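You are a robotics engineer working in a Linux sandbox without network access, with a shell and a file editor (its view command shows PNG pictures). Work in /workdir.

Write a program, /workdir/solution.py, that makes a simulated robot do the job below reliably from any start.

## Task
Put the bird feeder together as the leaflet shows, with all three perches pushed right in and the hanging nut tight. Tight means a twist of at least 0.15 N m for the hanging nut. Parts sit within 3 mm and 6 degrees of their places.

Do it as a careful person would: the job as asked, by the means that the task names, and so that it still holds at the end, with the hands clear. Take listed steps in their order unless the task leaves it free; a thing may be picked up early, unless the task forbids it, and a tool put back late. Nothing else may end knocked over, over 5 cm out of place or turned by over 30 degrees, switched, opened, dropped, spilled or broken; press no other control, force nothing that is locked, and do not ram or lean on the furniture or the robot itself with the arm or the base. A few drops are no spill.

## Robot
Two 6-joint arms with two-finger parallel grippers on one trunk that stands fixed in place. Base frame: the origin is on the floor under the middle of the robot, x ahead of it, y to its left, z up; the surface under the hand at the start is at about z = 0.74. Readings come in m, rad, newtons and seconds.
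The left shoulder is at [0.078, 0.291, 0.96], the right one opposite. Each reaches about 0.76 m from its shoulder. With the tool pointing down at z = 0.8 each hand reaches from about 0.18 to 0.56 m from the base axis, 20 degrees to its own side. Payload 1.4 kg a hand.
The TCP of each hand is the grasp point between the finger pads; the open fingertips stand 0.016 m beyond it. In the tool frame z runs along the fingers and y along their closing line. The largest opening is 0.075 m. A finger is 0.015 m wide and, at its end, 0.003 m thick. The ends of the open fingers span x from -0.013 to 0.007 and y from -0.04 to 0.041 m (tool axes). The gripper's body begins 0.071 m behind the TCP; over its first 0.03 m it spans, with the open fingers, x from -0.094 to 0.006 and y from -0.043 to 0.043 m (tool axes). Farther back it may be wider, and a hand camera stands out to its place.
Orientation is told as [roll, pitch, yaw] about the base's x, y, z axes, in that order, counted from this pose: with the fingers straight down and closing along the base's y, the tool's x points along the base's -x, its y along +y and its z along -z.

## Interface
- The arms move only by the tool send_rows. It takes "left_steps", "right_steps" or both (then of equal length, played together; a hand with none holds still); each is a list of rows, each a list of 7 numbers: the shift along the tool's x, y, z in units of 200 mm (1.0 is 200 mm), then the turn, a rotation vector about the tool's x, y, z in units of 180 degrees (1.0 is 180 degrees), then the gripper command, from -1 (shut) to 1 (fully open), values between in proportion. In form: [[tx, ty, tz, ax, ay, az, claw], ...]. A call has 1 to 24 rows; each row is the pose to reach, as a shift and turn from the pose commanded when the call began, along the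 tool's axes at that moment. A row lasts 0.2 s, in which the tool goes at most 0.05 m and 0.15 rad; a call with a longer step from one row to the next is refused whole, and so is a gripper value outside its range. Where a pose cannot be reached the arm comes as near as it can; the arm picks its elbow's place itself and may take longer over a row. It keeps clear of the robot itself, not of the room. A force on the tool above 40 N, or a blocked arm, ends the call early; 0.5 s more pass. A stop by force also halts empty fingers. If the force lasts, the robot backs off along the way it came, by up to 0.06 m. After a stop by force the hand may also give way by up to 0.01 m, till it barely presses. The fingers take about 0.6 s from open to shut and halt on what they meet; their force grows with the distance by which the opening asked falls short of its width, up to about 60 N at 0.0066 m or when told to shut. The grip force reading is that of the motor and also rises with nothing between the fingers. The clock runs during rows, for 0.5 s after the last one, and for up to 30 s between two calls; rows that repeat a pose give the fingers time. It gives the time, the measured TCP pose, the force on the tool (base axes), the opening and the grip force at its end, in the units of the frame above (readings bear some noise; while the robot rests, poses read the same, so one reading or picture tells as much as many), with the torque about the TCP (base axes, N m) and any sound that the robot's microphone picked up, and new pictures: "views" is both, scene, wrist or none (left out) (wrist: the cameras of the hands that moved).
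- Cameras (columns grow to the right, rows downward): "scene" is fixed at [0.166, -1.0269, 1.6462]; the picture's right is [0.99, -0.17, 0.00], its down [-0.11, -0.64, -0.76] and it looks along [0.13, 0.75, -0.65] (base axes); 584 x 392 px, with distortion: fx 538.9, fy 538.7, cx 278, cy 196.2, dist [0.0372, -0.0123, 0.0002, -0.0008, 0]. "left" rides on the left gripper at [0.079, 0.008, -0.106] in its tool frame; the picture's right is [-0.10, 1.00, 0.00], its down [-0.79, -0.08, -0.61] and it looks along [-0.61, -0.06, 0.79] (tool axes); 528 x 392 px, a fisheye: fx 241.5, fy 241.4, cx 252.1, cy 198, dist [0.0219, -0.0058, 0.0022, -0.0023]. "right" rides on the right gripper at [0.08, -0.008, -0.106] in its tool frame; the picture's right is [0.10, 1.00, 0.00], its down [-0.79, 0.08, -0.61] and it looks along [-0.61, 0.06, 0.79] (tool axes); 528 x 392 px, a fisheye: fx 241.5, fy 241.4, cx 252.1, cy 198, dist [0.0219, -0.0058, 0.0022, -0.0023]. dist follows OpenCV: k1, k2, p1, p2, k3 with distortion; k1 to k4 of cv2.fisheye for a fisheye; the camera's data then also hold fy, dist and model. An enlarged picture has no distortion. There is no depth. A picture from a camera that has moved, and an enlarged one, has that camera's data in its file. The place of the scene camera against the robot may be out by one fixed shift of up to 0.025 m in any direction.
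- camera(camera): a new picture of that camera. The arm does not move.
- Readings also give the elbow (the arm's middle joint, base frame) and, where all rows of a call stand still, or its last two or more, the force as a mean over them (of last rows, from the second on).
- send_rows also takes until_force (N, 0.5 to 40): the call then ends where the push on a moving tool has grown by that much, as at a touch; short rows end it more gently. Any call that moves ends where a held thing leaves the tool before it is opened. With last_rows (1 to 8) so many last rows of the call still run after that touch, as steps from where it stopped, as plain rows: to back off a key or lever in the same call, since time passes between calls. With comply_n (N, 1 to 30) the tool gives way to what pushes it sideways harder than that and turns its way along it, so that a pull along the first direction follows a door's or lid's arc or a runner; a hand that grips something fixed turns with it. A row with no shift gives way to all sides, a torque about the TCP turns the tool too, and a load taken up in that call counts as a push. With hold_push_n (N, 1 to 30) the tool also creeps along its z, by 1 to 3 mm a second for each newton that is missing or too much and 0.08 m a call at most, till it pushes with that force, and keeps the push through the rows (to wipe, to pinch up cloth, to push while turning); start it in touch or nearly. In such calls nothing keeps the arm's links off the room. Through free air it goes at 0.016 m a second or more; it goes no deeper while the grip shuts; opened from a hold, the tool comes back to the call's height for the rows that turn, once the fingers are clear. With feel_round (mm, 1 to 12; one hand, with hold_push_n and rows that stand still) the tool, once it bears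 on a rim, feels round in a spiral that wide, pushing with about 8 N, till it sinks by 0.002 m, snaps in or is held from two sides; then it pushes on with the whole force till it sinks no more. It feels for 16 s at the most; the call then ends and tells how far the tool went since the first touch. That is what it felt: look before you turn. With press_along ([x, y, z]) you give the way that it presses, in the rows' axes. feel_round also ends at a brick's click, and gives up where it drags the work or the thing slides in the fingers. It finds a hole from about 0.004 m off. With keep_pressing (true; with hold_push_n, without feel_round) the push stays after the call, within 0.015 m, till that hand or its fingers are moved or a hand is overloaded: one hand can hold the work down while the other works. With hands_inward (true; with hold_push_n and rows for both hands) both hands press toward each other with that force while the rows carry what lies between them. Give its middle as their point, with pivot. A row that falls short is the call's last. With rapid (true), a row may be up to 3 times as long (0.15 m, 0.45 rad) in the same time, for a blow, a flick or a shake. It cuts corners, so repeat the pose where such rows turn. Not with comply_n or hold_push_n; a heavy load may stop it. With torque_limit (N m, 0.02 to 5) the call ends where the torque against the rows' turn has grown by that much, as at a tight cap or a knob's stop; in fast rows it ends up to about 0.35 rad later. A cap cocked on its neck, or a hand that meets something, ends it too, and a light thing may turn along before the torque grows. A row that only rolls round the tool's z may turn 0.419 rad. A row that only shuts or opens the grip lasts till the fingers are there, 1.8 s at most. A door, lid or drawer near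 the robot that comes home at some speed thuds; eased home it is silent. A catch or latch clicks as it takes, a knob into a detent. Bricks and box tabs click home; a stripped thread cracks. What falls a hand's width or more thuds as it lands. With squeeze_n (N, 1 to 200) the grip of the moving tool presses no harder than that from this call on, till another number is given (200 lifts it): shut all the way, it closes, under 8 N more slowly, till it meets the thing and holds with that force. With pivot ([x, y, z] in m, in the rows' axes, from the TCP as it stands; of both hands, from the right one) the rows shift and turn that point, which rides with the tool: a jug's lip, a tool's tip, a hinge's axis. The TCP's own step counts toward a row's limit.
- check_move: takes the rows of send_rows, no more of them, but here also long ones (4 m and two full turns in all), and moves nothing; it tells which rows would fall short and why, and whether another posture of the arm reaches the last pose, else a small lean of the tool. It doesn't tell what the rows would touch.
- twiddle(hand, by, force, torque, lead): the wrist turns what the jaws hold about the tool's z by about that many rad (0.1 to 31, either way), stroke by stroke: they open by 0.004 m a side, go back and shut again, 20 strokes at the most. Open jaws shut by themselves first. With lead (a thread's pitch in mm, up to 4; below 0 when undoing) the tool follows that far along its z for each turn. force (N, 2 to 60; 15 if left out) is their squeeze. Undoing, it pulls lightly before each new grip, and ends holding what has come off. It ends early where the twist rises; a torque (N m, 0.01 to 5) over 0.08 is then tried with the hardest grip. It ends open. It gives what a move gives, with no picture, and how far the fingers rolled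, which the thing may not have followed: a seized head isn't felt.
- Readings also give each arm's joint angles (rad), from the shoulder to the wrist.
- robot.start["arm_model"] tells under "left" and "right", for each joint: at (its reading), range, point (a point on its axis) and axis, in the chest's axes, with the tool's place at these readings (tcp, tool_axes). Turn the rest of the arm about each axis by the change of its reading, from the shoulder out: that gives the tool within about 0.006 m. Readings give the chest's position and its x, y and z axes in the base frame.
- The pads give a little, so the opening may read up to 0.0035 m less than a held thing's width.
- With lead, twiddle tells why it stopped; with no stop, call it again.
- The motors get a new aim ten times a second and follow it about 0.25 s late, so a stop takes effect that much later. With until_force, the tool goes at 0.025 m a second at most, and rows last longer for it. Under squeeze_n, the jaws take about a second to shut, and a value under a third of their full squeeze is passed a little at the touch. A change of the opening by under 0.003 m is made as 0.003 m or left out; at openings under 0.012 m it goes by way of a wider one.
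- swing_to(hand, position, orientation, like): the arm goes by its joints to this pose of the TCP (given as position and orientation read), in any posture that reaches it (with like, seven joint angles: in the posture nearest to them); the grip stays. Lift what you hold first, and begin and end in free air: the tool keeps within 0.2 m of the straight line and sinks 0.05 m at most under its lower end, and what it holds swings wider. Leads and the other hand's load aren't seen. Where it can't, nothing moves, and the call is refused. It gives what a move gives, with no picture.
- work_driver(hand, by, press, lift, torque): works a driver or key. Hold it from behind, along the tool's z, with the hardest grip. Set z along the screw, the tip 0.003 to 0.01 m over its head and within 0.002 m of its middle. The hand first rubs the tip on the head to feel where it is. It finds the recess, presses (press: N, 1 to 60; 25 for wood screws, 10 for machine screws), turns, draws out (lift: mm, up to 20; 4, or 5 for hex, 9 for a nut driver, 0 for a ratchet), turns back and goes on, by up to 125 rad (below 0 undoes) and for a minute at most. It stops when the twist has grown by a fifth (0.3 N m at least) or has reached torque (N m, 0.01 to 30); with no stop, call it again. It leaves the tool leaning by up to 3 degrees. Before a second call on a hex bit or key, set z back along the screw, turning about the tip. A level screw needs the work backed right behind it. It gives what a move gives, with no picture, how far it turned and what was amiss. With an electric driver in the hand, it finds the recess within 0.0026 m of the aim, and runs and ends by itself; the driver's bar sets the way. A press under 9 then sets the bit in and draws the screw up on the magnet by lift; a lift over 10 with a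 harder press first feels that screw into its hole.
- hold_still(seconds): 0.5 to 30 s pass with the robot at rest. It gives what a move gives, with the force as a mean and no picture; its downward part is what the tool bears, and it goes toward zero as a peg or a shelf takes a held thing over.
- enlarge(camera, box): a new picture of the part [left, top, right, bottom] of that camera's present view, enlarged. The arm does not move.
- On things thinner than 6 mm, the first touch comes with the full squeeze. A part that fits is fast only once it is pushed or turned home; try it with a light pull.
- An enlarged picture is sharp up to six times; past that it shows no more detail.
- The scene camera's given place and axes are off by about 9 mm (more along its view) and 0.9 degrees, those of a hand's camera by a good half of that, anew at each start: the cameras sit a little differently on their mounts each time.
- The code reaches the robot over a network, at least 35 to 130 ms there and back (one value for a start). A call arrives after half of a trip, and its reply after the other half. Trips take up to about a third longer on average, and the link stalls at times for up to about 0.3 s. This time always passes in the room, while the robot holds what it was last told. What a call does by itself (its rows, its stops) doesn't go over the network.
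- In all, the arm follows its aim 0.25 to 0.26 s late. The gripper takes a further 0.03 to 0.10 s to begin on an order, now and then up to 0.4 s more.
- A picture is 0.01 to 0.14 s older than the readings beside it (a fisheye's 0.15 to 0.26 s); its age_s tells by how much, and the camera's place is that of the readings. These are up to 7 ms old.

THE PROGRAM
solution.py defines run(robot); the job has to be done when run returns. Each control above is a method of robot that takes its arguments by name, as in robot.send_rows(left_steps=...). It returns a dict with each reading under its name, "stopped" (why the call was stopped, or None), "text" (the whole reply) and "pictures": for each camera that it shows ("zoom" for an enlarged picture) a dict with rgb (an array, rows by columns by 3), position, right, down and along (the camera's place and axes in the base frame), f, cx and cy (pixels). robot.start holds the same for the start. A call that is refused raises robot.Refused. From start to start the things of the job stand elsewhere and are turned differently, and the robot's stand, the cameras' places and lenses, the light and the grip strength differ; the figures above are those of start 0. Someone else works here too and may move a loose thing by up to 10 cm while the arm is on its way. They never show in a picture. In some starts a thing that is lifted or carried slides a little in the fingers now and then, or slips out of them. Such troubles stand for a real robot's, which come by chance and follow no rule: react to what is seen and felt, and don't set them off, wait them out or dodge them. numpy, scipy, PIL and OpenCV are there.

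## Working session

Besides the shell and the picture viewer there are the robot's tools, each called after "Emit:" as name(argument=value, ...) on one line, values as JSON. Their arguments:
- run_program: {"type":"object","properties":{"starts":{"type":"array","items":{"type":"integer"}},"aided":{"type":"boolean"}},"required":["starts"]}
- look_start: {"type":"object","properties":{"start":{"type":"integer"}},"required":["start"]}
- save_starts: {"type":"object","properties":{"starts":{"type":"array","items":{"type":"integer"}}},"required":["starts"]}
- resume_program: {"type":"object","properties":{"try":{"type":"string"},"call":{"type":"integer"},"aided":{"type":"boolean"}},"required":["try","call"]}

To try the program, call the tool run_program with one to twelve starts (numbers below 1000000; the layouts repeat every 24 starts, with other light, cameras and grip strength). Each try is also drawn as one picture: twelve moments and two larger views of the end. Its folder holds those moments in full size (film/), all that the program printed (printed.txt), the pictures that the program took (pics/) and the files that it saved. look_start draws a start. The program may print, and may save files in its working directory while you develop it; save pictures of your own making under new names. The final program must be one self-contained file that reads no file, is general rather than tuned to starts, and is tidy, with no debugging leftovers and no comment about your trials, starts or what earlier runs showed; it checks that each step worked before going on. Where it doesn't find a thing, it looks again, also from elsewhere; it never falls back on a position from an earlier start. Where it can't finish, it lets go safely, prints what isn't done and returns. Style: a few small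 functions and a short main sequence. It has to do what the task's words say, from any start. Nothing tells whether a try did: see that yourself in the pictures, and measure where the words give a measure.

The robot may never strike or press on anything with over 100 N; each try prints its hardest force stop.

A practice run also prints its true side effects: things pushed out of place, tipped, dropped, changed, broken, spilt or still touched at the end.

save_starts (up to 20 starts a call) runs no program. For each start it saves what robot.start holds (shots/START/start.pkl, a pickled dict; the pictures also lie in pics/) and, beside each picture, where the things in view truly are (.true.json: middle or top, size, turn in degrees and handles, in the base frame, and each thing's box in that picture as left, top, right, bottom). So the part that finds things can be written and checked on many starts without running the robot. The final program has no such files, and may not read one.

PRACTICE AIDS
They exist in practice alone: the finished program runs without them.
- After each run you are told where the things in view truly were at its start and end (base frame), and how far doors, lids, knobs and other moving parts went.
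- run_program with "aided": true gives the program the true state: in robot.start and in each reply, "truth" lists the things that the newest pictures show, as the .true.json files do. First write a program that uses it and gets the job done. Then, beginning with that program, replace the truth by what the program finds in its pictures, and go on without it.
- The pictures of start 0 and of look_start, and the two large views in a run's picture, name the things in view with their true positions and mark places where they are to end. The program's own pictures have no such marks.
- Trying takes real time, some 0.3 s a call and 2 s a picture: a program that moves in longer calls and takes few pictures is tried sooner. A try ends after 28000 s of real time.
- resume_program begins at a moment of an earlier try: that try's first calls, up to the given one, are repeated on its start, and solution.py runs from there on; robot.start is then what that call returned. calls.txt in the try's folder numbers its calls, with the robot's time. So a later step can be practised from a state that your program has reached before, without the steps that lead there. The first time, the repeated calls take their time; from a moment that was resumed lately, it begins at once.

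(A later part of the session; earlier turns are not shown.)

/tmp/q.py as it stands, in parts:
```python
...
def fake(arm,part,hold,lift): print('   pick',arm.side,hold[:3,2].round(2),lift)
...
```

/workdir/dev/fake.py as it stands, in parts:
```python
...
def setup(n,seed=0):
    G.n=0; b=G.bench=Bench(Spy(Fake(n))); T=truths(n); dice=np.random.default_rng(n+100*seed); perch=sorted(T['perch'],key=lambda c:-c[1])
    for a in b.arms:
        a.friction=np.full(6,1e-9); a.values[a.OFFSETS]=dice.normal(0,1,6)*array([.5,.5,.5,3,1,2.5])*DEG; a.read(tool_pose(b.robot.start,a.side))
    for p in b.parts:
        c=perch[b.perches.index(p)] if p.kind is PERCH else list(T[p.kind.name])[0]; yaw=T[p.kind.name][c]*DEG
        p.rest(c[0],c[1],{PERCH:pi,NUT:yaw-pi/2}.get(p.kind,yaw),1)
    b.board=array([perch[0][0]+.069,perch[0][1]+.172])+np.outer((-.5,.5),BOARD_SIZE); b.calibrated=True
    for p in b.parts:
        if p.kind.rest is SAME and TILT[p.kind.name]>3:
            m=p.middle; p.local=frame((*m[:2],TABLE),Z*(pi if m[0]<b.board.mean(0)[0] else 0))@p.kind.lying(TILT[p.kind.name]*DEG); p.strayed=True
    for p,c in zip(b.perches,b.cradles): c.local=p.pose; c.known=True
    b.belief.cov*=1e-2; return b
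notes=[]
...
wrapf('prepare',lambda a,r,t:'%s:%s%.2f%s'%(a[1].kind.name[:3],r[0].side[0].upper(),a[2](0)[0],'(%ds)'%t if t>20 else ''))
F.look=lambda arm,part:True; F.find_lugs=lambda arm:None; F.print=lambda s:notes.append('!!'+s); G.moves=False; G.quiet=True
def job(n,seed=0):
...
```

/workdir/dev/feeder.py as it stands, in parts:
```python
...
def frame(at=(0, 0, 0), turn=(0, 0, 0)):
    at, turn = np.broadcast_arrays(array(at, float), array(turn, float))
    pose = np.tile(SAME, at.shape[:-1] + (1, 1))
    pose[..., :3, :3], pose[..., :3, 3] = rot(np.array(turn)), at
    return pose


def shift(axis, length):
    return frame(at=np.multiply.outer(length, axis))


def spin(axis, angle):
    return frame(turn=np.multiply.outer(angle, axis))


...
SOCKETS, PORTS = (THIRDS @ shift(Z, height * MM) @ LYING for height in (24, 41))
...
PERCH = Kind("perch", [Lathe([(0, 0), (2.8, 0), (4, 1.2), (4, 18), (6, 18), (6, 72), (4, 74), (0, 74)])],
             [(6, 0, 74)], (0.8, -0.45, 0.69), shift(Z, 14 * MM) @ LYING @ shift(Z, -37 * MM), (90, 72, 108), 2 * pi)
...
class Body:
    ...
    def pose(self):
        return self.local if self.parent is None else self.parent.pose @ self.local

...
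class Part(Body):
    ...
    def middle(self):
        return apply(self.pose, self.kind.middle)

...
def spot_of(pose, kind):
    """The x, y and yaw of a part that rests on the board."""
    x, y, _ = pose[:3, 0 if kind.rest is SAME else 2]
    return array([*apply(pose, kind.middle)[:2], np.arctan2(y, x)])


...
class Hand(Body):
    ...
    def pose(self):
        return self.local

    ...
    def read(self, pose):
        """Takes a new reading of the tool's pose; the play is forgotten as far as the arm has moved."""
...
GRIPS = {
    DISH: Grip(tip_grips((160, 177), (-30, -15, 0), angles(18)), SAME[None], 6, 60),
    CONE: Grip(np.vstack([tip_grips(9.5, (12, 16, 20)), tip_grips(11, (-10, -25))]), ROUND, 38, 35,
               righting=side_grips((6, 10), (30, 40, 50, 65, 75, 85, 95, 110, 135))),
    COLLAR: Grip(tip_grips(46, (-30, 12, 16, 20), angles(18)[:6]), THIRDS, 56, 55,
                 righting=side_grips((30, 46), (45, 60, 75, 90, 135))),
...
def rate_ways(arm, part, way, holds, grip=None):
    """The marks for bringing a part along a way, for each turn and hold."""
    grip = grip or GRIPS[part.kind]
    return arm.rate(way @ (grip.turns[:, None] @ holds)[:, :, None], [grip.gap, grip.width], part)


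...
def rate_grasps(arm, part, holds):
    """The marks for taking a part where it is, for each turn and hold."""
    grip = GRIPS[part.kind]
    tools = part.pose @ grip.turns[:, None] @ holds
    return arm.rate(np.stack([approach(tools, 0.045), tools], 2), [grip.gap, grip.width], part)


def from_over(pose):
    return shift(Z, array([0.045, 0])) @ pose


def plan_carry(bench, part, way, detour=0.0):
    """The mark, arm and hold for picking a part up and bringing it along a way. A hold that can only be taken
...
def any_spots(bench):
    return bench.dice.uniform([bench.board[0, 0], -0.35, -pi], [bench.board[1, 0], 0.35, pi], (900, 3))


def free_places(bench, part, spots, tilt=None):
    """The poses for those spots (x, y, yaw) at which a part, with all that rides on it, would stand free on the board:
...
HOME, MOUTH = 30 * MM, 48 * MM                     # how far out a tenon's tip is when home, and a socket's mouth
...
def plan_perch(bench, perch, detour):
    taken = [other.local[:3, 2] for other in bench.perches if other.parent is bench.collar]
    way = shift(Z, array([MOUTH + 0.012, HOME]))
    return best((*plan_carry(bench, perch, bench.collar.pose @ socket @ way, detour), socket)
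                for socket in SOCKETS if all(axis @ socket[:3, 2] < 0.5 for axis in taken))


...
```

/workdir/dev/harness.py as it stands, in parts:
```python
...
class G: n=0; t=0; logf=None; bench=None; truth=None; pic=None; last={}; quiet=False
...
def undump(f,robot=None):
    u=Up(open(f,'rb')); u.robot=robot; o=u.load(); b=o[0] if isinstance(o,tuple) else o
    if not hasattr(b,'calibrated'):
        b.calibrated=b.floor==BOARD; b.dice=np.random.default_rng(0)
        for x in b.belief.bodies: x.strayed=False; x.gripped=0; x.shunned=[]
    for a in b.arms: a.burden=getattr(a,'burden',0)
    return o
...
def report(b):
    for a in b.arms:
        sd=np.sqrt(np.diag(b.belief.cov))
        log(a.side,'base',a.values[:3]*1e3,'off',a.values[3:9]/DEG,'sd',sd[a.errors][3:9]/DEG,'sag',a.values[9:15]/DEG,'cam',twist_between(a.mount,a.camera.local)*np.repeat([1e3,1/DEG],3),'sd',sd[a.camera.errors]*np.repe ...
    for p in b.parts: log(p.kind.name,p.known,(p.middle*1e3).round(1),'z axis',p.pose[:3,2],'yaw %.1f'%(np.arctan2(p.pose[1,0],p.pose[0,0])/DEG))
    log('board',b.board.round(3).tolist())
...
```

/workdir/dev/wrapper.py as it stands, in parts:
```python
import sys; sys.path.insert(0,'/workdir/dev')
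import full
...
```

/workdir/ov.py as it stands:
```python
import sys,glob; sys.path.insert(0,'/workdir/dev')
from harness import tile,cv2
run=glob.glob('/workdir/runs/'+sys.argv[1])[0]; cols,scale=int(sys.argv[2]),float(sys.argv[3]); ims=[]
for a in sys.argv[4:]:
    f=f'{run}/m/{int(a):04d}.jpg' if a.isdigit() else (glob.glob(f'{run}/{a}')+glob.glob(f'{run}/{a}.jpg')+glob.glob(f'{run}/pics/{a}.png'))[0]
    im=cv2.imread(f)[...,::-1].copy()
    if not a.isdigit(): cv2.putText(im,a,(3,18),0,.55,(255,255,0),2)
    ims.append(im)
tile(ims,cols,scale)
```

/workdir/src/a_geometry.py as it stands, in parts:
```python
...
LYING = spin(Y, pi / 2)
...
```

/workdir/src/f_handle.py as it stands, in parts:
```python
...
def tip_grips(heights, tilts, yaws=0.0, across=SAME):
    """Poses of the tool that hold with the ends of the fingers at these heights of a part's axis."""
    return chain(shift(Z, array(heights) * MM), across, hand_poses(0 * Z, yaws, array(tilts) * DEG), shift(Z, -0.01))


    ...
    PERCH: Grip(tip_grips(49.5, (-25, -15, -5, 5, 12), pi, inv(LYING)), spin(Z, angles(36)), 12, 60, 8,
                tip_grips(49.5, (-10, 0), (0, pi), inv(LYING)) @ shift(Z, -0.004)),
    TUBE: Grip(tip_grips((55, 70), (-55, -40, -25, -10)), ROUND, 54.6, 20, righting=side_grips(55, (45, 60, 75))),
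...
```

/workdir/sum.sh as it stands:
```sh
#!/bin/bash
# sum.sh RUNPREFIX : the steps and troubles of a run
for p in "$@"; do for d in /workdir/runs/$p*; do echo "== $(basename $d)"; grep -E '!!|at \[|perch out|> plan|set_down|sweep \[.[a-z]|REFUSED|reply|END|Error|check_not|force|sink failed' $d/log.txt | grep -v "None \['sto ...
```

```bash
cd /workdir; N=30 W=150 ./sum.sh 077_start39 077_start41 | grep -v 'no room\|at \['; N=40 W=120 ./sum.sh 077_start61 | grep -v 'sink failed\|force'; cat > /tmp/t.py <<'E'
import sys,glob; sys.path.insert(0,'/workdir/dev')
from harness import *
for run in sys.argv[1:]:
  b,n,_=undump(glob.glob('runs/%s*/ck_end.pkl'%run)[0]); G.bench=b
  report(b)
  for p in b.perches:
    for arm in b.arms:
        t=time.time(); r=rate_grasps(arm,p,GRIPS[PERCH].poses); print(p.middle.round(3),p.pose[:3,2],arm.side,r.max(0),'%.1f'%(time.time()-t))
E
python3 /tmp/t.py 077_start39 077_start41 | cut -c1-150
```

```text
== 077_start39
6  > sweep ['dish']
52  > sweep ['roof', 'collar', 'cone', 'tube', 'perch', 'perch', 'perch', 'nut']
80  > plan cone left 0.41 0s
96  reply send_rows stopped in row 8 (left hand): the held thing left the tool; the commanded pose is now the measured one ['heard: thud', 'stopped in
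96  !! trouble: the cone slipped out
106  > sweep ['cone']
124  > set_down right cone [[-0.05, 0.76, 0.64], [0.39, -0.06, 0.76]]
136  > plan cone left 0.41 0s
185  > plan collar left 0.44 0s
277  !! not done: perch
278  END 1721s {'send_rows': (122, 283), 'enlarge': (141, 242), 'camera': (15, 35)} cpu 1138
 278  355.6    truth [('dish', 0.0, 0, 0), ('cone', 1.0, 13, 0), ('coll', 9.1, 13, 0)]
== 077_start41
6  > sweep ['dish']
55  > sweep ['roof', 'collar', 'cone', 'tube', 'perch', 'perch', 'perch', 'nut']
83  > plan cone left 0.38 0s
129  > plan collar left 0.58 0s
178  > plan perch right 0.15 127s
207  sink failed
217  perch out 0.2
239  > set_down left dish [[0.0, 0.0, 1.0], [0.39, -0.02, 0.75]]
245  reply send_rows None ["left hand out of reach, approached as far as the arm can: row 1 (row 1: the arm can't take that pose from this posture; sh
250  > plan perch right 0.21 106s
283  sink failed
295  perch out 0.3
334  !! not done: perch
335  END 1442s {'send_rows': (169, 494), 'enlarge': (151, 257), 'camera': (15, 36)} cpu 630
 335  497.1    truth [('dish', 0.0, 0, 0), ('cone', 1.0, 13, 0), ('coll', 8.5, 13, 0), ('perc', 67.2, 25, 94), ('perc', 66.9, 25, 94)]
== 077_start61
6  > sweep ['dish']
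53  > sweep ['roof', 'collar', 'cone', 'tube', 'perch', 'perch', 'perch', 'nut']
101  > plan cone right 0.31 0s
158  > set_down left dish [[0.0, 0.0, 1.0], [0.37, 0.18, 0.75]]
172  > plan collar left 0.69 61s
192  !! trouble: no free way for the left arm
192  at [('attempt', 1996), ('do_step', 1987), ('stack', 1879), ('travel', 1001)]
193  > set_down left collar [[0.0, -0.0, 1.0], [0.49, 0.14, 0.75]]
213  > plan collar left 0.47 0s
263  > plan perch right 0.45 0s
303  perch out 0.6
321  > set_down left dish [[0.0, 0.0, 1.0], [0.38, -0.09, 0.75]]
336  > plan perch right 0.46 136s
371  perch out 0.6
390  > set_down right dish [[0.0, 0.0, 1.0], [0.46, -0.11, 0.75]]
401  > plan perch right 0.46 93s
463  perch out 0.4
470  > plan tube left 1.00 0s
521  > plan roof right 0.70 0s
581  > set_down right nut [[0.04, -0.94, -0.34], [0.33, -0.25, 0.77]]
591  > plan nut right 0.36 76s
762  reply send_rows stopped in row 5 (right hand): the torque grew by the amount asked; the commanded pose is now the m
769  reply send_rows stopped in row 4 (right hand): the torque grew by the amount asked; the commanded pose is now the m
791  perch out 0.6
805  perch out 0.0
821  perch out 0.3
825  END 2376s {'send_rows': (535, 1874), 'enlarge': (262, 264), 'camera': (28, 24)} cpu 193
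 825 1408.4    truth [('dish', 0.0, 0, 0), ('cone', 0.0, 13, 0), ('coll', 8.0, 13, 0), ('perc', 67.8, 27, 94), ('perc', 66.6, 27, 94), ('perc', 67.0, 27, 94), ('tube', 1.0, 63, 0), ('roof', 1.0, 139, 0), ('nut', 0.0, 172, 0)]
   0    0.0 left base [ 3.53  9.72 -1.6 ] off [-0.6  -0.75  0.12  1.27  0.49 -1.62] sd [0.35 0.18 0.24 0.14 0.06 0.27] sag [ 0.    1.27  0.16  4.93  5
   0    0.0 right base [-8.43  9.38  2.36] off [ 0.24 -0.52 -0.07 -3.09 -0.15  2.45] sd [0.36 0.42 0.42 0.26 0.13 0.34] sag [0.   2.46 0.87 3.77 2.98 
   0    0.0 dish True [310.2  65.5 840.1] z axis [0. 0. 1.] yaw 1.8
   0    0.0 roof True [ 382.4 -217.   765.5] z axis [0. 0. 1.] yaw -0.0
   0    0.0 collar True [310.2  65.9 792.1] z axis [0. 0. 1.] yaw -118.4
   0    0.0 cone True [310.2  65.8 775.5] z axis [0.01 0.01 1.  ] yaw 81.8
   0    0.0 tube True [373.3 420.3 791.5] z axis [ 0. -0.  1.] yaw -0.0
   0    0.0 perch True [ 262.7 -141.2  760.8] z axis [-1.   -0.   -0.03] yaw 6.9
   0    0.0 perch True [ 265.8 -260.7  760.8] z axis [-1.   -0.01 -0.04] yaw 0.3
   0    0.0 perch True [ 264.2 -200.9  761. ] z axis [-1.   -0.01 -0.03] yaw -0.2
   0    0.0 nut True [ 426.  -358.1  756.3] z axis [ 0.29  0.89 -0.35] yaw -102.6
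   0    0.0 board [[0.15, -0.398], [0.49, 0.442]]
[ 0.26 -0.14  0.76] [-1.   -0.   -0.03] left [0.   0.   0.   0.   0.46 0.   0.   0.   0.  ] 0.0
[ 0.26 -0.14  0.76] [-1.   -0.   -0.03] right [0.   0.   0.   0.   0.46 0.   0.   0.   0.  ] 0.0
[ 0.26 -0.2   0.76] [-1.   -0.01 -0.03] left [0.   0.   0.   0.   0.31 0.   0.   0.   0.  ] 0.0
[ 0.26 -0.2   0.76] [-1.   -0.01 -0.03] right [0.   0.   0.   0.   0.46 0.   0.   0.   0.  ] 0.0
[ 0.27 -0.26  0.76] [-1.   -0.01 -0.04] left [0. 0. 0. 0. 0. 0. 0. 0. 0.] 0.0
[ 0.27 -0.26  0.76] [-1.   -0.01 -0.04] right [0.   0.   0.   0.   0.46 0.   0.   0.   0.  ] 0.0
   0    0.0 left base [-0.06 -0.75  0.35] off [ 0.04 -0.83  0.01  2.49 -1.14 -0.1 ] sd [0.36 0.26 0.25 0.15 0.06 0.27] sag [0.   3.43 1.21 4.92 2.53 0
   0    0.0 right base [-0.4   2.39  1.58] off [-0.42 -0.43  0.6   3.45  1.46 -0.75] sd [0.36 0.26 0.27 0.24 0.09 0.28] sag [ 0.    2.45  1.35  3.66  
   0    0.0 dish True [383.5 -16.5 839.9] z axis [ 0. -0.  1.] yaw 73.0
   0    0.0 roof True [ 425.4 -201.4  765.5] z axis [-0. -0.  1.] yaw 0.0
   0    0.0 collar True [383.  -16.  791.6] z axis [0.   0.01 1.  ] yaw 72.8
   0    0.0 cone True [382.9 -16.9 776.7] z axis [0. 0. 1.] yaw -27.0
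   0    0.0 tube True [301.5 354.  791.5] z axis [ 0. -0.  1.] yaw 0.0
   0    0.0 perch True [428.2 -66.  785.1] z axis [ 0.66 -0.75 -0.04] yaw 141.2
   0    0.0 perch True [ 253.8 -289.   763.7] z axis [-1.    0.01 -0.03] yaw -3.8
   0    0.0 perch True [317.6 -32.  784.8] z axis [-0.96 -0.26 -0.06] yaw 9.1
   0    0.0 nut True [ 355.2 -322.5  757.3] z axis [ 0.57  0.74 -0.34] yaw -123.2
   0    0.0 board [[0.148, -0.42], [0.488, 0.42]]
[ 0.43 -0.07  0.79] [ 0.66 -0.75 -0.04] left [0. 0. 0. 0. 0. 0. 0. 0. 0.] 0.0
[ 0.43 -0.07  0.79] [ 0.66 -0.75 -0.04] right [0.5  0.78 0.37 0.   0.   0.79 0.83 0.7  0.57] 0.0
[ 0.32 -0.03  0.79] [-0.96 -0.26 -0.06] left [0.   0.23 0.3  0.   0.   0.3  0.55 0.59 0.54] 0.0
[ 0.32 -0.03  0.79] [-0.96 -0.26 -0.06] right [0.   0.57 0.34 0.   0.   0.   0.   0.72 0.53] 0.0
[ 0.25 -0.29  0.76] [-1.    0.01 -0.03] left [0. 0. 0. 0. 0. 0. 0. 0. 0.] 0.0
[ 0.25 -0.29  0.76] [-1.    0.01 -0.03] right [0.   0.   0.   0.43 0.47 0.   0.   0.   0.  ] 0.1
```

```bash
cd /workdir; cat > /tmp/t.py <<'E'
import sys,glob; sys.path.insert(0,'/workdir/dev')
from harness import *
for run,k in (('077_start39',0),('077_start41',1)):
  b,n,_=undump(glob.glob('runs/%s*/ck_end.pkl'%run)[0]); G.bench=b
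  p=b.perches[k]; print(run,p.middle,p.parent)
  way=shift(Z,array([MOUTH+.012,HOME])); holds=GRIPS[PERCH].poses
  taken=[o.local[:3,2] for o in b.perches if o.parent is b.collar]
  free=[s for s in SOCKETS if all(a@s[:3,2]<.5 for a in taken)]
  for s in free:
    print(' socket',(b.collar.pose@s)[:3,2],[rate_ways(a,p,b.collar.pose@s@way,holds).max(0) for a in b.arms])
  print(plan_perch(b,p,.15)[0],plan_perch(b,p,0)[0])
  here=p.local; t=time.time()
  goals=free_places(b,p,any_spots(b))[:120]; print(len(goals)); res=[]
  for g in goals:
    p.local=g; w=plan_perch(b,p,0)[0]; p.local=here
    res.append((w,plan_carry(b,p,from_over(g))[0]))
  res=array(res); print(' perch moves: worth>0',(res[:,0]>0).sum(),'carry>0',(res[:,1]>0).sum(),'both',(res.min(1)>0).sum(),time.time()-t)
  d=b.dish; here=d.local; goals=free_places(b,d,any_spots(b))[:120]; print(len(goals)); res=[]
  for g in goals:
    d.local=g; w=plan_perch(b,p,.15)[0]; d.local=here
    res.append((w,plan_carry(b,d,from_over(g))[0]))
  res=array(res); print(' dish moves: worth>0',(res[:,0]>0).sum(),'carry>0',(res[:,1]>0).sum(),'both',(res.min(1)>0).sum(),res.max(0),time.time()-t)
E
python3 /tmp/t.py | cut -c1-200
```

```text
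077_start39 [ 0.26 -0.14  0.76] None
 socket [-0.48 -0.88  0.  ] [array([0.  , 0.  , 0.  , 0.  , 0.  , 0.71, 0.65, 0.  , 0.  ]), array([0.9 , 0.64, 0.43, 0.27, 0.  , 0.  , 0.  , 0.84, 0.66])]
 socket [ 1.    0.03 -0.  ] [array([0.  , 0.  , 0.  , 0.  , 0.  , 0.78, 0.91, 0.  , 0.  ]), array([0.  , 0.  , 0.  , 0.  , 0.  , 0.77, 0.9 , 0.  , 0.  ])]
 socket [-0.52  0.85  0.  ] [array([0.8 , 0.65, 0.46, 0.43, 0.  , 0.06, 0.05, 0.85, 0.71]), array([0., 0., 0., 0., 0., 0., 0., 0., 0.])]
0.10626888124856755 0.0
120
 perch moves: worth>0 107 carry>0 0 both 0 22.224791526794434
120
 dish moves: worth>0 120 carry>0 120 both 120 [0.12 1.  ] 54.50604462623596
077_start41 [ 0.32 -0.03  0.78] <feeder.Part object at 0x7f57f312cd60>
 socket [ 0.3   0.96 -0.01] [array([0.95, 0.83, 0.52, 0.3 , 0.  , 0.48, 0.75, 0.8 , 0.65]), array([0.  , 0.  , 0.  , 0.  , 0.  , 0.73, 0.52, 0.  , 0.  ])]
0.1896568410204958 0.1896568410204958
120
 perch moves: worth>0 83 carry>0 92 both 66 12.4017915725708
120
 dish moves: worth>0 93 carry>0 120 both 93 [0.85 1.  ] 24.645975828170776
```

```bash
cd /workdir; python3 - <<'E'
import sys; sys.path.insert(0,'dev'); from ed import *
sub('f_handle.py','''                tip_grips(49.5, (-10, 0), (0, pi), inv(LYING)) @ shift(Z, -0.004)),''','''                np.vstack([tip_grips(49.5, (-10, 0), 0, inv(LYING)),
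                           tip_grips(49.5, (-10, 0, 12, 24), pi, inv(LYING))]) @ shift(Z, -0.004)),''')
E
python3 build.py
cat > /tmp/t.py <<'E'
import sys,glob; sys.path.insert(0,'/workdir/dev')
from harness import *
for run in ('077_start39','077_start41'):
  b,n,_=undump(glob.glob('runs/%s*/ck_end.pkl'%run)[0]); G.bench=b
  p=[p for p in b.perches if not p.parent][-1]; print(run,p.middle,p.parent)
  holds=GRIPS[PERCH].poses
  print([rate_grasps(a,p,holds).max(0) for a in b.arms])
  here=p.local; t=time.time()
  goals=free_places(b,p,any_spots(b))[:120]; print(len(goals)); res=[]
  print(np.max([rate_ways(b.right,p,from_over(g),holds).max(0) for g in goals[:30]],0))
  for g in goals:
    p.local=g; w=plan_perch(b,p,0)[0]; p.local=here
    res.append((w,plan_carry(b,p,from_over(g))[0]))
  res=array(res); print(' perch moves: worth>0',(res[:,0]>0).sum(),'carry>0',(res[:,1]>0).sum(),'both',(res.min(1)>0).sum(),res.max(0),time.time()-t)
E
python3 /tmp/t.py | cut -c1-200; sed -n '/^LYING/p;/^PERCH/,/^[A-Z]* =/p' src/a_geometry.py | head -20
```

```text
077_start39 [ 0.27 -0.26  0.76] None
[array([0.  , 0.  , 0.  , 0.  , 0.  , 0.  , 0.  , 0.  , 0.  , 0.27, 0.  ]), array([0.  , 0.  , 0.  , 0.  , 0.46, 0.  , 0.  , 0.  , 0.  , 0.59, 0.64])]
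120
[0.   0.   0.   0.   0.   0.6  0.66 0.6  0.66 0.59 0.5 ]
 perch moves: worth>0 112 carry>0 66 both 66 [0.24 0.14] 23.590516328811646
077_start41 [ 0.25 -0.29  0.76] None
[array([0.  , 0.  , 0.  , 0.  , 0.  , 0.  , 0.  , 0.  , 0.  , 0.  , 0.28]), array([0.  , 0.  , 0.  , 0.43, 0.47, 0.  , 0.  , 0.  , 0.  , 0.59, 0.65])]
120
[0.   0.   0.   0.   0.   0.6  0.66 0.6  0.66 0.58 0.5 ]
 perch moves: worth>0 108 carry>0 57 both 55 [0.2  0.14] 12.363213777542114
LYING = spin(Y, pi / 2)
PERCH = Kind("perch", [Lathe([(0, 0), (2.8, 0), (4, 1.2), (4, 18), (6, 18), (6, 72), (4, 74), (0, 74)])],
             [(6, 0, 74)], (0.8, -0.45, 0.69), shift(Z, 14 * MM) @ LYING @ shift(Z, -37 * MM), (90, 72, 108), 2 * pi)
TUBE = Kind("tube", [Lathe([(24.4, 0), (27.3, 0), (27.3, 85), (24.4, 85)])], [(27.5, 0, 85)], (0, 0.19, -0.04),
```

```bash
cd /workdir; python3 - <<'E'
s=open('dev/fake.py').read()
s=s.replace("""    for p,c in zip(b.perches,b.cradles): c.local=p.pose; c.known=True
""","""    if seed:
        d=array([dice.uniform(-.022,.004),dice.uniform(-.015,.015),0]); b.board=b.board+d[:2]
        for p in b.parts: p.local=frame(d)@p.local
        for p in b.perches: p.local=frame(Z*dice.uniform(-.0035,.001))@p.local@shift(Z,.037)@spin(Y,dice.normal(0,1.5)*DEG)@shift(Z,-.037)
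    for p,c in zip(b.perches,b.cradles): c.local=p.pose; c.known=True
    if seed and dice.uniform()<.6:
        p=[b.cone,b.collar,b.tube,b.roof,b.nut][dice.integers(5)]; s=spot_of(p.pose,p.kind)
        g=free_places(b,p,s+np.c_[dice.uniform(-.07,.07,(50,2)),dice.uniform(-1,1,50)])
        if len(g) and not p.strayed: p.local=g[0]
""")
open('dev/fake.py','w').write(s)
E
mkdir -p /tmp/fk; cp -r dev /tmp/fk/; cd /tmp/fk; sed -i "s#/workdir/dev#/tmp/fk/dev#" dev/fake.py; export OMP_NUM_THREADS=1 OPENBLAS_NUM_THREADS=1
nohup nice python3 dev/fake.py 39 41 44 32 $(seq 24 31) 33 34 35 36 37 38 40 42 43 45 46 47 > /tmp/fk/a.txt 2>&1 &
echo started
```

```text
started
```

Emit:
run_program(starts=[63,44], aided=true)

```text
start 63: the program ran to its end; ended at 1357 s after 763 calls; force stops 1, the hardest at 40 N; side effects: none; picture: runs/078_start63/film.png
truly, at the start (base frame, m): feeder dish middle [0.308, 0.05, 0.84], turned -149.0 degrees; seed cone middle [0.349, 0.195, 0.762], turned 143.0 degrees; port collar middle [0.255, 0.396, 0.778], turned -104.0 degrees; perch middle [0.261, -0.15, 0.763], turned -90.0 degrees; perch middle [0.261, -0.21, 0.763], turned -90.0 degrees; perch middle [0.262, -0.27, 0.763], turned -90.0 degrees; seed tube middle [0.377, 0.405, 0.791], turned 144.0 degrees; feeder roof middle [0.38, -0.227, 0.765], turned -166.0 degrees; hanging nut middle [0.42, -0.369, 0.758], turned 162.0 degrees; bird feeder parts board middle [0.328, 0.021, 0.751], turned -90.0 degrees; bird feeder leaflet middle [0.653, -0.008, 0.873], turned -79.0 degrees
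truly, at the end (base frame, m): feeder dish middle [0.308, 0.055, 0.84], turned 130.0 degrees; port collar middle [0.31, 0.047, 0.792], turned 10.0 degrees; perch middle [0.321, -0.011, 0.784], turned -173.0 degrees; perch middle [0.361, 0.1, 0.784], turned 126.0 degrees; perch middle [0.245, 0.078, 0.785], turned -105.0 degrees; seed tube middle [0.308, 0.056, 0.855], turned -95.0 degrees; feeder roof middle [0.308, 0.056, 0.905], turned -138.0 degrees; hanging nut middle [0.308, 0.055, 0.943], turned -57.0 degrees; sponge middle [0.485, -0.655, 0.896]; bird feeder parts board middle [0.328, 0.021, 0.751], turned -90.0 degrees; coffee bean beaker middle [0.34, -0.75, 0.92], turned 90.0 degrees
195 trouble: the perch slipped out
377 trouble: the right arm was stopped: stopped in row 5 (right hand): the force on the tool passed its limit at 40 N (the readings are from after the stop); the commanded pose is now the measured one
748 trouble: the perch is not in its place
751 trouble: cannot pick up the fallen perch
753 trouble: cannot pick up the fallen perch
755 trouble: cannot pick up the fallen perch
757 trouble: cannot pick up the fallen perch
759 trouble: cannot pick up the fallen perch
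761 trouble: cannot pick up the fallen perch
762 not done: perch

start 44: the program ran to its end; ended at 1318 s after 745 calls; force stops 0; side effects: none; picture: runs/078_start44/film.png
truly, at the start (base frame, m): feeder dish middle [0.263, 0.059, 0.84], turned -37.0 degrees; seed cone middle [0.444, 0.092, 0.762], turned -32.0 degrees; port collar middle [0.366, 0.421, 0.778], turned 50.0 degrees; perch middle [0.271, -0.115, 0.763], turned -90.0 degrees; perch middle [0.271, -0.175, 0.763], turned -90.0 degrees; perch middle [0.271, -0.235, 0.763], turned -90.0 degrees; seed tube middle [0.26, 0.306, 0.791], turned 95.0 degrees; feeder roof middle [0.399, -0.138, 0.765], turned 47.0 degrees; hanging nut middle [0.366, -0.338, 0.758], turned -61.0 degrees; bird feeder parts board middle [0.34, 0.055, 0.751], turned -90.0 degrees; bird feeder leaflet middle [0.672, 0.054, 0.873], turned -95.0 degrees
truly, at the end (base frame, m): feeder dish middle [0.366, 0.065, 0.84], turned -153.0 degrees; seed cone middle [0.365, 0.065, 0.776], turned -140.0 degrees; port collar middle [0.362, 0.072, 0.792], turned -152.0 degrees; perch middle [0.433, 0.062, 0.785], turned 86.0 degrees; perch middle [0.334, 0.124, 0.785], turned -148.0 degrees; perch middle [0.33, 0.008, 0.785], turned -35.0 degrees; seed tube middle [0.366, 0.065, 0.855], turned -67.0 degrees; feeder roof middle [0.366, 0.064, 0.905], turned 45.0 degrees; hanging nut middle [0.366, 0.065, 0.943], turned 36.0 degrees; sponge middle [0.485, -0.605, 0.896]; bird feeder parts board middle [0.34, 0.055, 0.751], turned -90.0 degrees; coffee bean beaker middle [0.34, -0.7, 0.92], turned 90.0 degrees
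```

```bash
cd /workdir; N=70 W=170 ./sum.sh 078_start63 | grep -v 'sink failed'; cut -c1-330 /tmp/fk/a.txt
```

```text
== 078_start63
6  > sweep ['dish']
53  > sweep ['roof', 'collar', 'cone', 'tube', 'perch', 'perch', 'perch', 'nut']
81  > plan cone left 0.41 0s
128  > plan collar left 0.50 0s
190  > set_down left perch [[0.47, 0.88, 0.0], [0.27, 0.23, 0.76]]
195  reply send_rows stopped in row 4 (left hand): the held thing left the tool; the commanded pose is now the measured one ['stopped in row 4 (left hand): the held thing
195  !! trouble: the perch slipped out
195  at [('attempt', 1997), ('do_step', 1988), ('fit_perch', 1793), ('prepare', 1697), ('arrange', 1661), ('set_down', 1617), ('settle', 866), ('follow', 831), ('<genexpr
205  > sweep ['perch']
213  > plan perch left 0.21 0s
261  perch out 0.7
282  > set_down right perch [[-0.9, -0.43, 0.0], [0.35, -0.07, 0.76]]
293  > plan perch left 0.19 173s
342  perch out 0.3
361  > set_down right perch [[0.13, 0.99, 0.0], [0.23, -0.37, 0.76]]
371  > plan perch right 0.31 172s
377  reply send_rows stopped in row 5 (right hand): the force on the tool passed its limit at 40 N (the readings are from after the stop); the commanded pose is now the m
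377  !! trouble: the right arm was stopped: stopped in row 5 (right hand): the force on the tool passed its limit at 40 N (the readings are from after the stop); the comm
377  at [('attempt', 1997), ('do_step', 1988), ('fit_perch', 1794), ('pick', 1524), ('grasp', 1508), ('settle', 866), ('follow', 831), ('<genexpr>', 831), ('send', 804)]
385  > plan perch right 0.17 0s
427  perch out 0.5
435  > plan tube left 1.00 0s
489  > plan roof right 0.71 0s
530  > plan nut right 0.19 0s
704  reply send_rows stopped in row 17 (left hand): the torque grew by the amount asked; the commanded pose is now the measured one ['stopped in row 17 (left hand): the t
704  force l [0.2, -0.6, -1.0] [0.1, -0.02, -0.07]
711  reply send_rows stopped in row 3 (left hand): the torque grew by the amount asked; the commanded pose is now the measured one ['stopped in row 3 (left hand): the tor
711  force l [1.2, -0.4, -0.1] [-0.08, 0.06, 0.06]
738  > sweep ['perch']
748  !! trouble: the perch is not in its place
748  at [('attempt', 1997), ('do_step', 1988), ('fit_perch', 1807), ('push_home', 1842), ('is_home', 1815), ('check_seat', 1779)]
751  !! trouble: cannot pick up the fallen perch
751  at [('attempt', 1997), ('do_step', 1987), ('pick_up_fallen', 1685)]
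753  !! trouble: cannot pick up the fallen perch
753  at [('attempt', 1997), ('do_step', 1987), ('pick_up_fallen', 1685)]
755  !! trouble: cannot pick up the fallen perch
755  at [('attempt', 1997), ('do_step', 1987), ('pick_up_fallen', 1685)]
757  !! trouble: cannot pick up the fallen perch
757  at [('attempt', 1997), ('do_step', 1987), ('pick_up_fallen', 1685)]
759  !! trouble: cannot pick up the fallen perch
759  at [('attempt', 1997), ('do_step', 1987), ('pick_up_fallen', 1685)]
761  !! trouble: cannot pick up the fallen perch
761  at [('attempt', 1997), ('do_step', 1987), ('pick_up_fallen', 1685)]
762  !! not done: perch
763  END 3078s {'send_rows': (474, 2274), 'enlarge': (265, 318), 'camera': (24, 28)} cpu 457
 763 1348.5    truth [('dish', 0.0, 0, 0), ('cone', 1.0, 13, 0), ('coll', 8.2, 13, 0), ('perc', 67.3, 25, 94), ('perc', 69.5, 24, 94), ('perc', 67.1, 25, 94), ('tube', 1.0, 63, 0), ('roof', 1.0, 139, 0), ('nut', 0.0, 172, 0)]
Traceback (most recent call last):
  File "/tmp/fk/dev/fake.py", line 74, in <module>
    for n in sys.argv[1:]: job(int(n)%24,int(n)//24)
                           ~~~^^^^^^^^^^^^^^^^^^^^^^
  File "/tmp/fk/dev/fake.py", line 66, in job
    F.free_hands(b); [F.pick_up_fallen(b,p) for p in b.parts*3 if is_amiss(b,p)]; notes.extend(['turn:%.2f'%F.plan_turning(b)[0]] if step is F.tighten else []); dump(b,f'/tmp/fk_{n}.pkl'); getattr(F,step.__name__)(b,part); break
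                                                                                                                                                                                             ~~~~~~~~~~~~~~~~~~~~~~~~^^^^^^^^
  File "/tmp/fk/dev/feeder.py", line 1793, in fit_perch
    arm, hold, socket = prepare(bench, perch, lambda detour: plan_perch(bench, perch, detour))
                        ~~~~~~~^^^^^^^^^^^^^^^^^^^^^^^^^^^^^^^^^^^^^^^^^^^^^^^^^^^^^^^^^^^^^^^
  File "/tmp/fk/dev/fake.py", line 54, in g
    t=time.time(); r=f(*a,**k); s=fmt(a,r,time.time()-t)
                     ~^^^^^^^^
  File "/tmp/fk/dev/feeder.py", line 1696, in prepare
    arrange(bench, bench.dish, lambda: (ahead := outlook()) and ahead * plan(0.15)[0])
    ~~~~~~~^^^^^^^^^^^^^^^^^^^^^^^^^^^^^^^^^^^^^^^^^^^^^^^^^^^^^^^^^^^^^^^^^^^^^^^^^^^
  File "/tmp/fk/dev/feeder.py", line 1660, in arrange
    pick(arm, part, hold, 0.02)
    ~~~~^^^^^^^^^^^^^^^^^^^^^^^
  File "/tmp/fk/dev/feeder.py", line 1526, in pick
    arm.settle(shift(Z, lift) @ arm.pose, 3 * MM)
    ~~~~~~~~~~^^^^^^^^^^^^^^^^^^^^^^^^^^^^^^^^^^^
  File "/tmp/fk/dev/feeder.py", line 866, in settle
    self.follow(path, 0.4)
    ~~~~~~~~~~~^^^^^^^^^^^
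  File "/tmp/fk/dev/feeder.py", line 831, in follow
    return any(self.send(aims[first:first + 22], push is not None or first + 22 < len(aims), **options)
  File "/tmp/fk/dev/feeder.py", line 831, in <genexpr>
    return any(self.send(aims[first:first + 22], push is not None or first + 22 < len(aims), **options)
               ~~~~~~~~~^^^^^^^^^^^^^^^^^^^^^^^^^^^^^^^^^^^^^^^^^^^^^^^^^^^^^^^^^^^^^^^^^^^^^^^^^^^^^^^
  File "/tmp/fk/dev/feeder.py", line 787, in send
    reply = self.bench.robot.send_rows(**{self.side + "_steps": rows}, **options)
  File "/tmp/fk/dev/harness.py", line 20, in call
    try: r=f(**k)
           ~^^^^^
  File "/tmp/fk/dev/fake.py", line 12, in send_rows
    assert len(R)<=24 and norm(d[:,:3]).max()<.05 and norm(d[:,3:]).max()<.15,(len(R),d)
           ^^^^^^^^^^^^^^^^^^^^^^^^^^^^^^^^^^^^^^^^^^^^^^^^^^^^^^^^^^^^^^^^^^
AssertionError: (5, array([[-0.03,  0.03, -0.02, -0.12, -0.06,  0.08],
       [-0.  ,  0.  , -0.01, -0.  , -0.  ,  0.  ],
       [-0.  ,  0.  , -0.01, -0.  , -0.  ,  0.  ],
       [-0.  ,  0.  , -0.  , -0.  , -0.  ,  0.  ],
       [ 0.  ,  0.  ,  0.  ,  0.  ,  0.  ,  0.  ]]))
```

```bash
cd /workdir; sed -i 's/^F.look=lambda arm,part:True;/F.FEEDER_WEIGHT=0; F.look=lambda arm,part:True;/' dev/fake.py; cp dev/fake.py /tmp/fk/dev/; cd /tmp/fk; sed -i "s#/workdir/dev#/tmp/fk/dev#" dev/fake.py; export OMP_NUM_THREADS=1 OPENBLAS_NUM_THREADS=1
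nohup nice python3 dev/fake.py 39 41 44 32 $(seq 24 31) 33 34 35 36 37 38 40 42 43 45 46 47 > /tmp/fk/a.txt 2>&1 &
cd /workdir; awk '$1>=355 && $1<=386' runs/078_start63/log.txt | cut -c1-190 | head -40;  awk '$1>=712 && $1<=750' runs/078_start63/log.txt | cut -c1-190 | head -60
```

```text
 356  622.6 see R perch ok agree 0.96 chi 1.3 size 200 [ 0.   0.6  0.3 -0.3  0.6  0.1] 0.2s
 359  627.5    grip r 0.0106 [-0.3, -1.0, 0.7]
 361  629.1 see R perch ok agree 0.84 chi 0.7 size 187 [ 0.8 -0.   1.1 -0.   0.5 -0.1] 0.2s
 361  629.1 > set_down right perch [[0.13, 0.99, 0.0], [0.23, -0.37, 0.76]]
 364  637.3 see R perch ok agree 0.95 chi 0.2 size 188 [ 0.1  0.2  0.3  0.5 -0.1  0.1] 0.2s
 366  641.0 > let_go 
 370  648.6 see R perch ok agree 0.94 chi 1.5 size 142 [-1.2  1.8 -4.7 -0.9  0.1  0.1] 0.3s
 371  652.2 > plan perch right 0.31 172s
 371  652.2 > grasp right perch
 374  658.3 see R perch ok agree 0.97 chi 2.3 size 200 [ 1.7  0.6 -1.6  0.  -0.  -0.1] 0.2s
 376  660.4 see R perch ok agree 0.93 chi 1.5 size 200 [ 0.5  0.6 -0.2  0.2 -0.  -0.1] 0.2s
 377  662.2   reply send_rows stopped in row 5 (right hand): the force on the tool passed its limit at 40 N (the readings are from after the stop); the commanded pose is now the measured one
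 377  662.2 !! trouble: the right arm was stopped: stopped in row 5 (right hand): the force on the tool passed its limit at 40 N (the readings are from after the stop); the commanded pose is
 377  662.2    at [('attempt', 1997), ('do_step', 1988), ('fit_perch', 1794), ('pick', 1524), ('grasp', 1508), ('settle', 866), ('follow', 831), ('<genexpr>', 831), ('send', 804)]
 381  670.9 see L dish ok agree 0.86 chi 5.6 size 200 [-0.2 -0.8  0.4 -0.1 -0.  -0. ] 0.5s
 382  670.9 see R roof ok agree 0.83 chi 1.8 size 196 [-1.   0.2 -1.8 -0.   0.2  0. ] 0.2s
 383  670.9 see L tube ok agree 0.67 chi 3.0 size 80 [ 0.3 -0.3  0.1  0.  -0.  -0.1] 0.2s
 384  670.9 see R perch ok agree 0.96 chi 9.4 size 126 [-0.5 -3.2 -0.4 -0.6 -0.2 -0.1] 0.2s
 385  670.9 see R nut ok agree 0.95 chi 2.6 size 85 [-0.5  0.1 -0.6 -0.  -0.3 -0.3] 0.4s
 385  670.9 > sweep []
 385  670.9 > plan perch right 0.17 0s
 385  670.9 > grasp right perch
 714 1293.4 > confirm 
 715 1293.4 see L roof ok agree 0.87 chi 2.8 size 200 [ 0.4  2.2 -0.1 -0.  -0.  -0.5] 0.4s
 716 1293.4 see L nut ok agree 0.64 chi 3.0 size 190 [ 0.4 -0.4 -1.2  0.   0.3  0.6] 0.9s
 717 1293.4    truth [('dish', 0.0, 0, 0), ('cone', 1.0, 13, 0), ('coll', 8.2, 13, 0), ('perc', 67.3, 25, 94), ('perc', 69.5, 24, 94), ('perc', 67.1, 25, 94), ('tube', 1.0, 63, 0), ('roof', 
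 717 1293.4 MARK s9 call 717
 720 1300.2 see L dish ok agree 0.79 chi 1.3 size 197 [-1.8  0.5  0.2  0.   0.1 -2.2] 0.7s
 720 1300.2 > sweep []
 720 1300.2 > push_home 
 723 1308.1 see L dish ok agree 0.75 chi 6.0 size 200 [-1.6 -1.9  0.3 -0.1  0.2 -0.1] 0.6s
 724 1308.1 see L perch NO agree 0.03 chi 0.1 size 194 [-0.1  0.   0.   0.  -0.1  0.1] 0.3s
 725 1308.1 see L perch NO agree 0.06 chi 32.7 size 138 [-28.3  -3.    0.7  -0.7  -4.8  -8.1] 0.3s
 728 1314.7 > confirm 
 730 1316.7 see L collar NO agree 0.45 chi 0.2 size 88 [-0.2  0.4  0.2 -0.  -0.   0. ] 0.7s
 731 1316.7 see L collar NO agree 0.43 chi 0.5 size 52 [-0.6  1.8 -1.3 -0.4 -0.6  3.1] 0.5s
 732 1316.7 see L perch NO agree 0.04 chi 0.4 size 140 [-2.  -0.4 -0.   0.   0.4 -0.3] 0.3s
 733 1316.7 see L perch NO agree 0.33 chi 25.2 size 119 [ -4.2  12.8   9.4   0.3 -16.5  18.4] 0.3s
 735 1321.9 see L collar NO agree 0.40 chi 1.2 size 54 [-1.3  1.5  0.1  0.   0.1 -0.3] 0.5s
 736 1321.9 see L collar NO agree 0.38 chi 0.7 size 54 [-3.   3.5 -1.1 -1.3  1.1 -1. ] 0.6s
 737 1321.9 see L perch NO agree 0.07 chi 3.2 size 137 [ 3.9  1.2 -0.2 -0.1 -2.5  2.1] 0.3s
 738 1321.9 see L perch NO agree 0.30 chi 11.6 size 117 [ -6.9   6.2   7.9   0.3 -10.9  11.5] 0.3s
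 738 1321.9 > sweep ['perch']
 740 1327.0 > try_place left perch [0.38 0.15]
 741 1327.0 see L perch ok agree 0.72 chi 3.3 size 97 vs 0.41 [-11.1 -11.6   3.9   0.2  -0.    4. ] 3.6s
 741 1327.0 > examine perch
 742 1333.7 > try_place left perch [0.37 0.13]
 743 1333.7 see L perch ok agree 0.65 chi 3.9 size 110 vs 0.53 [-10.  -10.    3.5  -4.7   5.1   6.9] 3.6s
 746 1343.5 see L perch NO agree 0.08 chi 0.1 size 173 [-0.2 -0.  -0.2 -0.1  0.1  0.1] 0.3s
 747 1343.5 see L perch ok agree 0.66 chi 3.6 size 112 vs 0.11 [  0.5 -24.2   1.6  -0.7  -0.2   0.1] 1.3s
 748 1343.5 !! trouble: the perch is not in its place
 748 1343.5    at [('attempt', 1997), ('do_step', 1988), ('fit_perch', 1807), ('push_home', 1842), ('is_home', 1815), ('check_seat', 1779)]
 750 1348.5 see L dish ok agree 0.82 chi 1.4 size 190 [-1.3  2.3 -0.3  0.1  0.  -0.1] 0.7s
```

```bash
cd /workdir; python3 ov.py '078_start63' 4 0.6 720 723 724 725 730 732 741 743 746 747 704 715 2>&1 | head -5; grep 'see . dish\|see . collar\|see . lugs' runs/078_start63/log.txt | awk '$1>=420' | cut -c1-120 | head -40
```

```text
[ WARN:0@0.656] global loadsave.cpp:275 findDecoder imread_('/workdir/runs/078_start63/m/0704.jpg'): can't open/read file: check file path/integrity
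Traceback (most recent call last):
  File "/workdir/ov.py", line 6, in <module>
    im=cv2.imread(f)[...,::-1].copy()
       ~~~~~~~~~~~~~^^^^^^^^^^
```

View /workdir/pics/m.png

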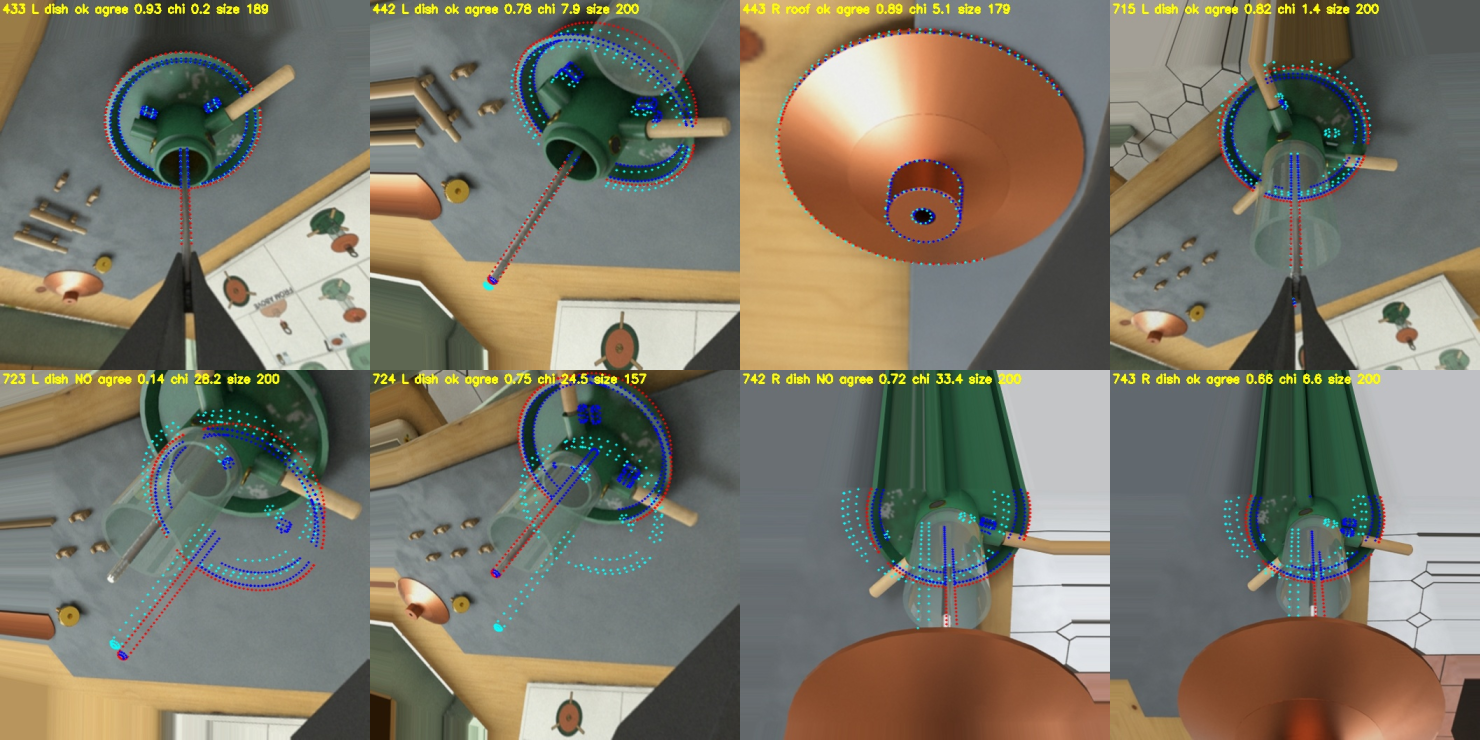

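```bash
cd /workdir; python3 ov.py '078_start63' 4 0.6 574 720 723 724 725 730 732 741 743 746 747 374 2>&1 | head -5; grep 'truth\|set_down left dish' runs/078_start63/log.txt | cut -c1-100 | tail -3
```

```text
 717 1293.4    truth [('dish', 0.0, 0, 0), ('cone', 1.0, 13, 0), ('coll', 8.2, 13, 0), ('perc', 67.3
 762 1348.5    truth [('dish', 0.0, 0, 0), ('cone', 1.0, 13, 0), ('coll', 8.2, 13, 0), ('perc', 67.3
 763 1348.5    truth [('dish', 0.0, 0, 0), ('cone', 1.0, 13, 0), ('coll', 8.2, 13, 0), ('perc', 67.3
```

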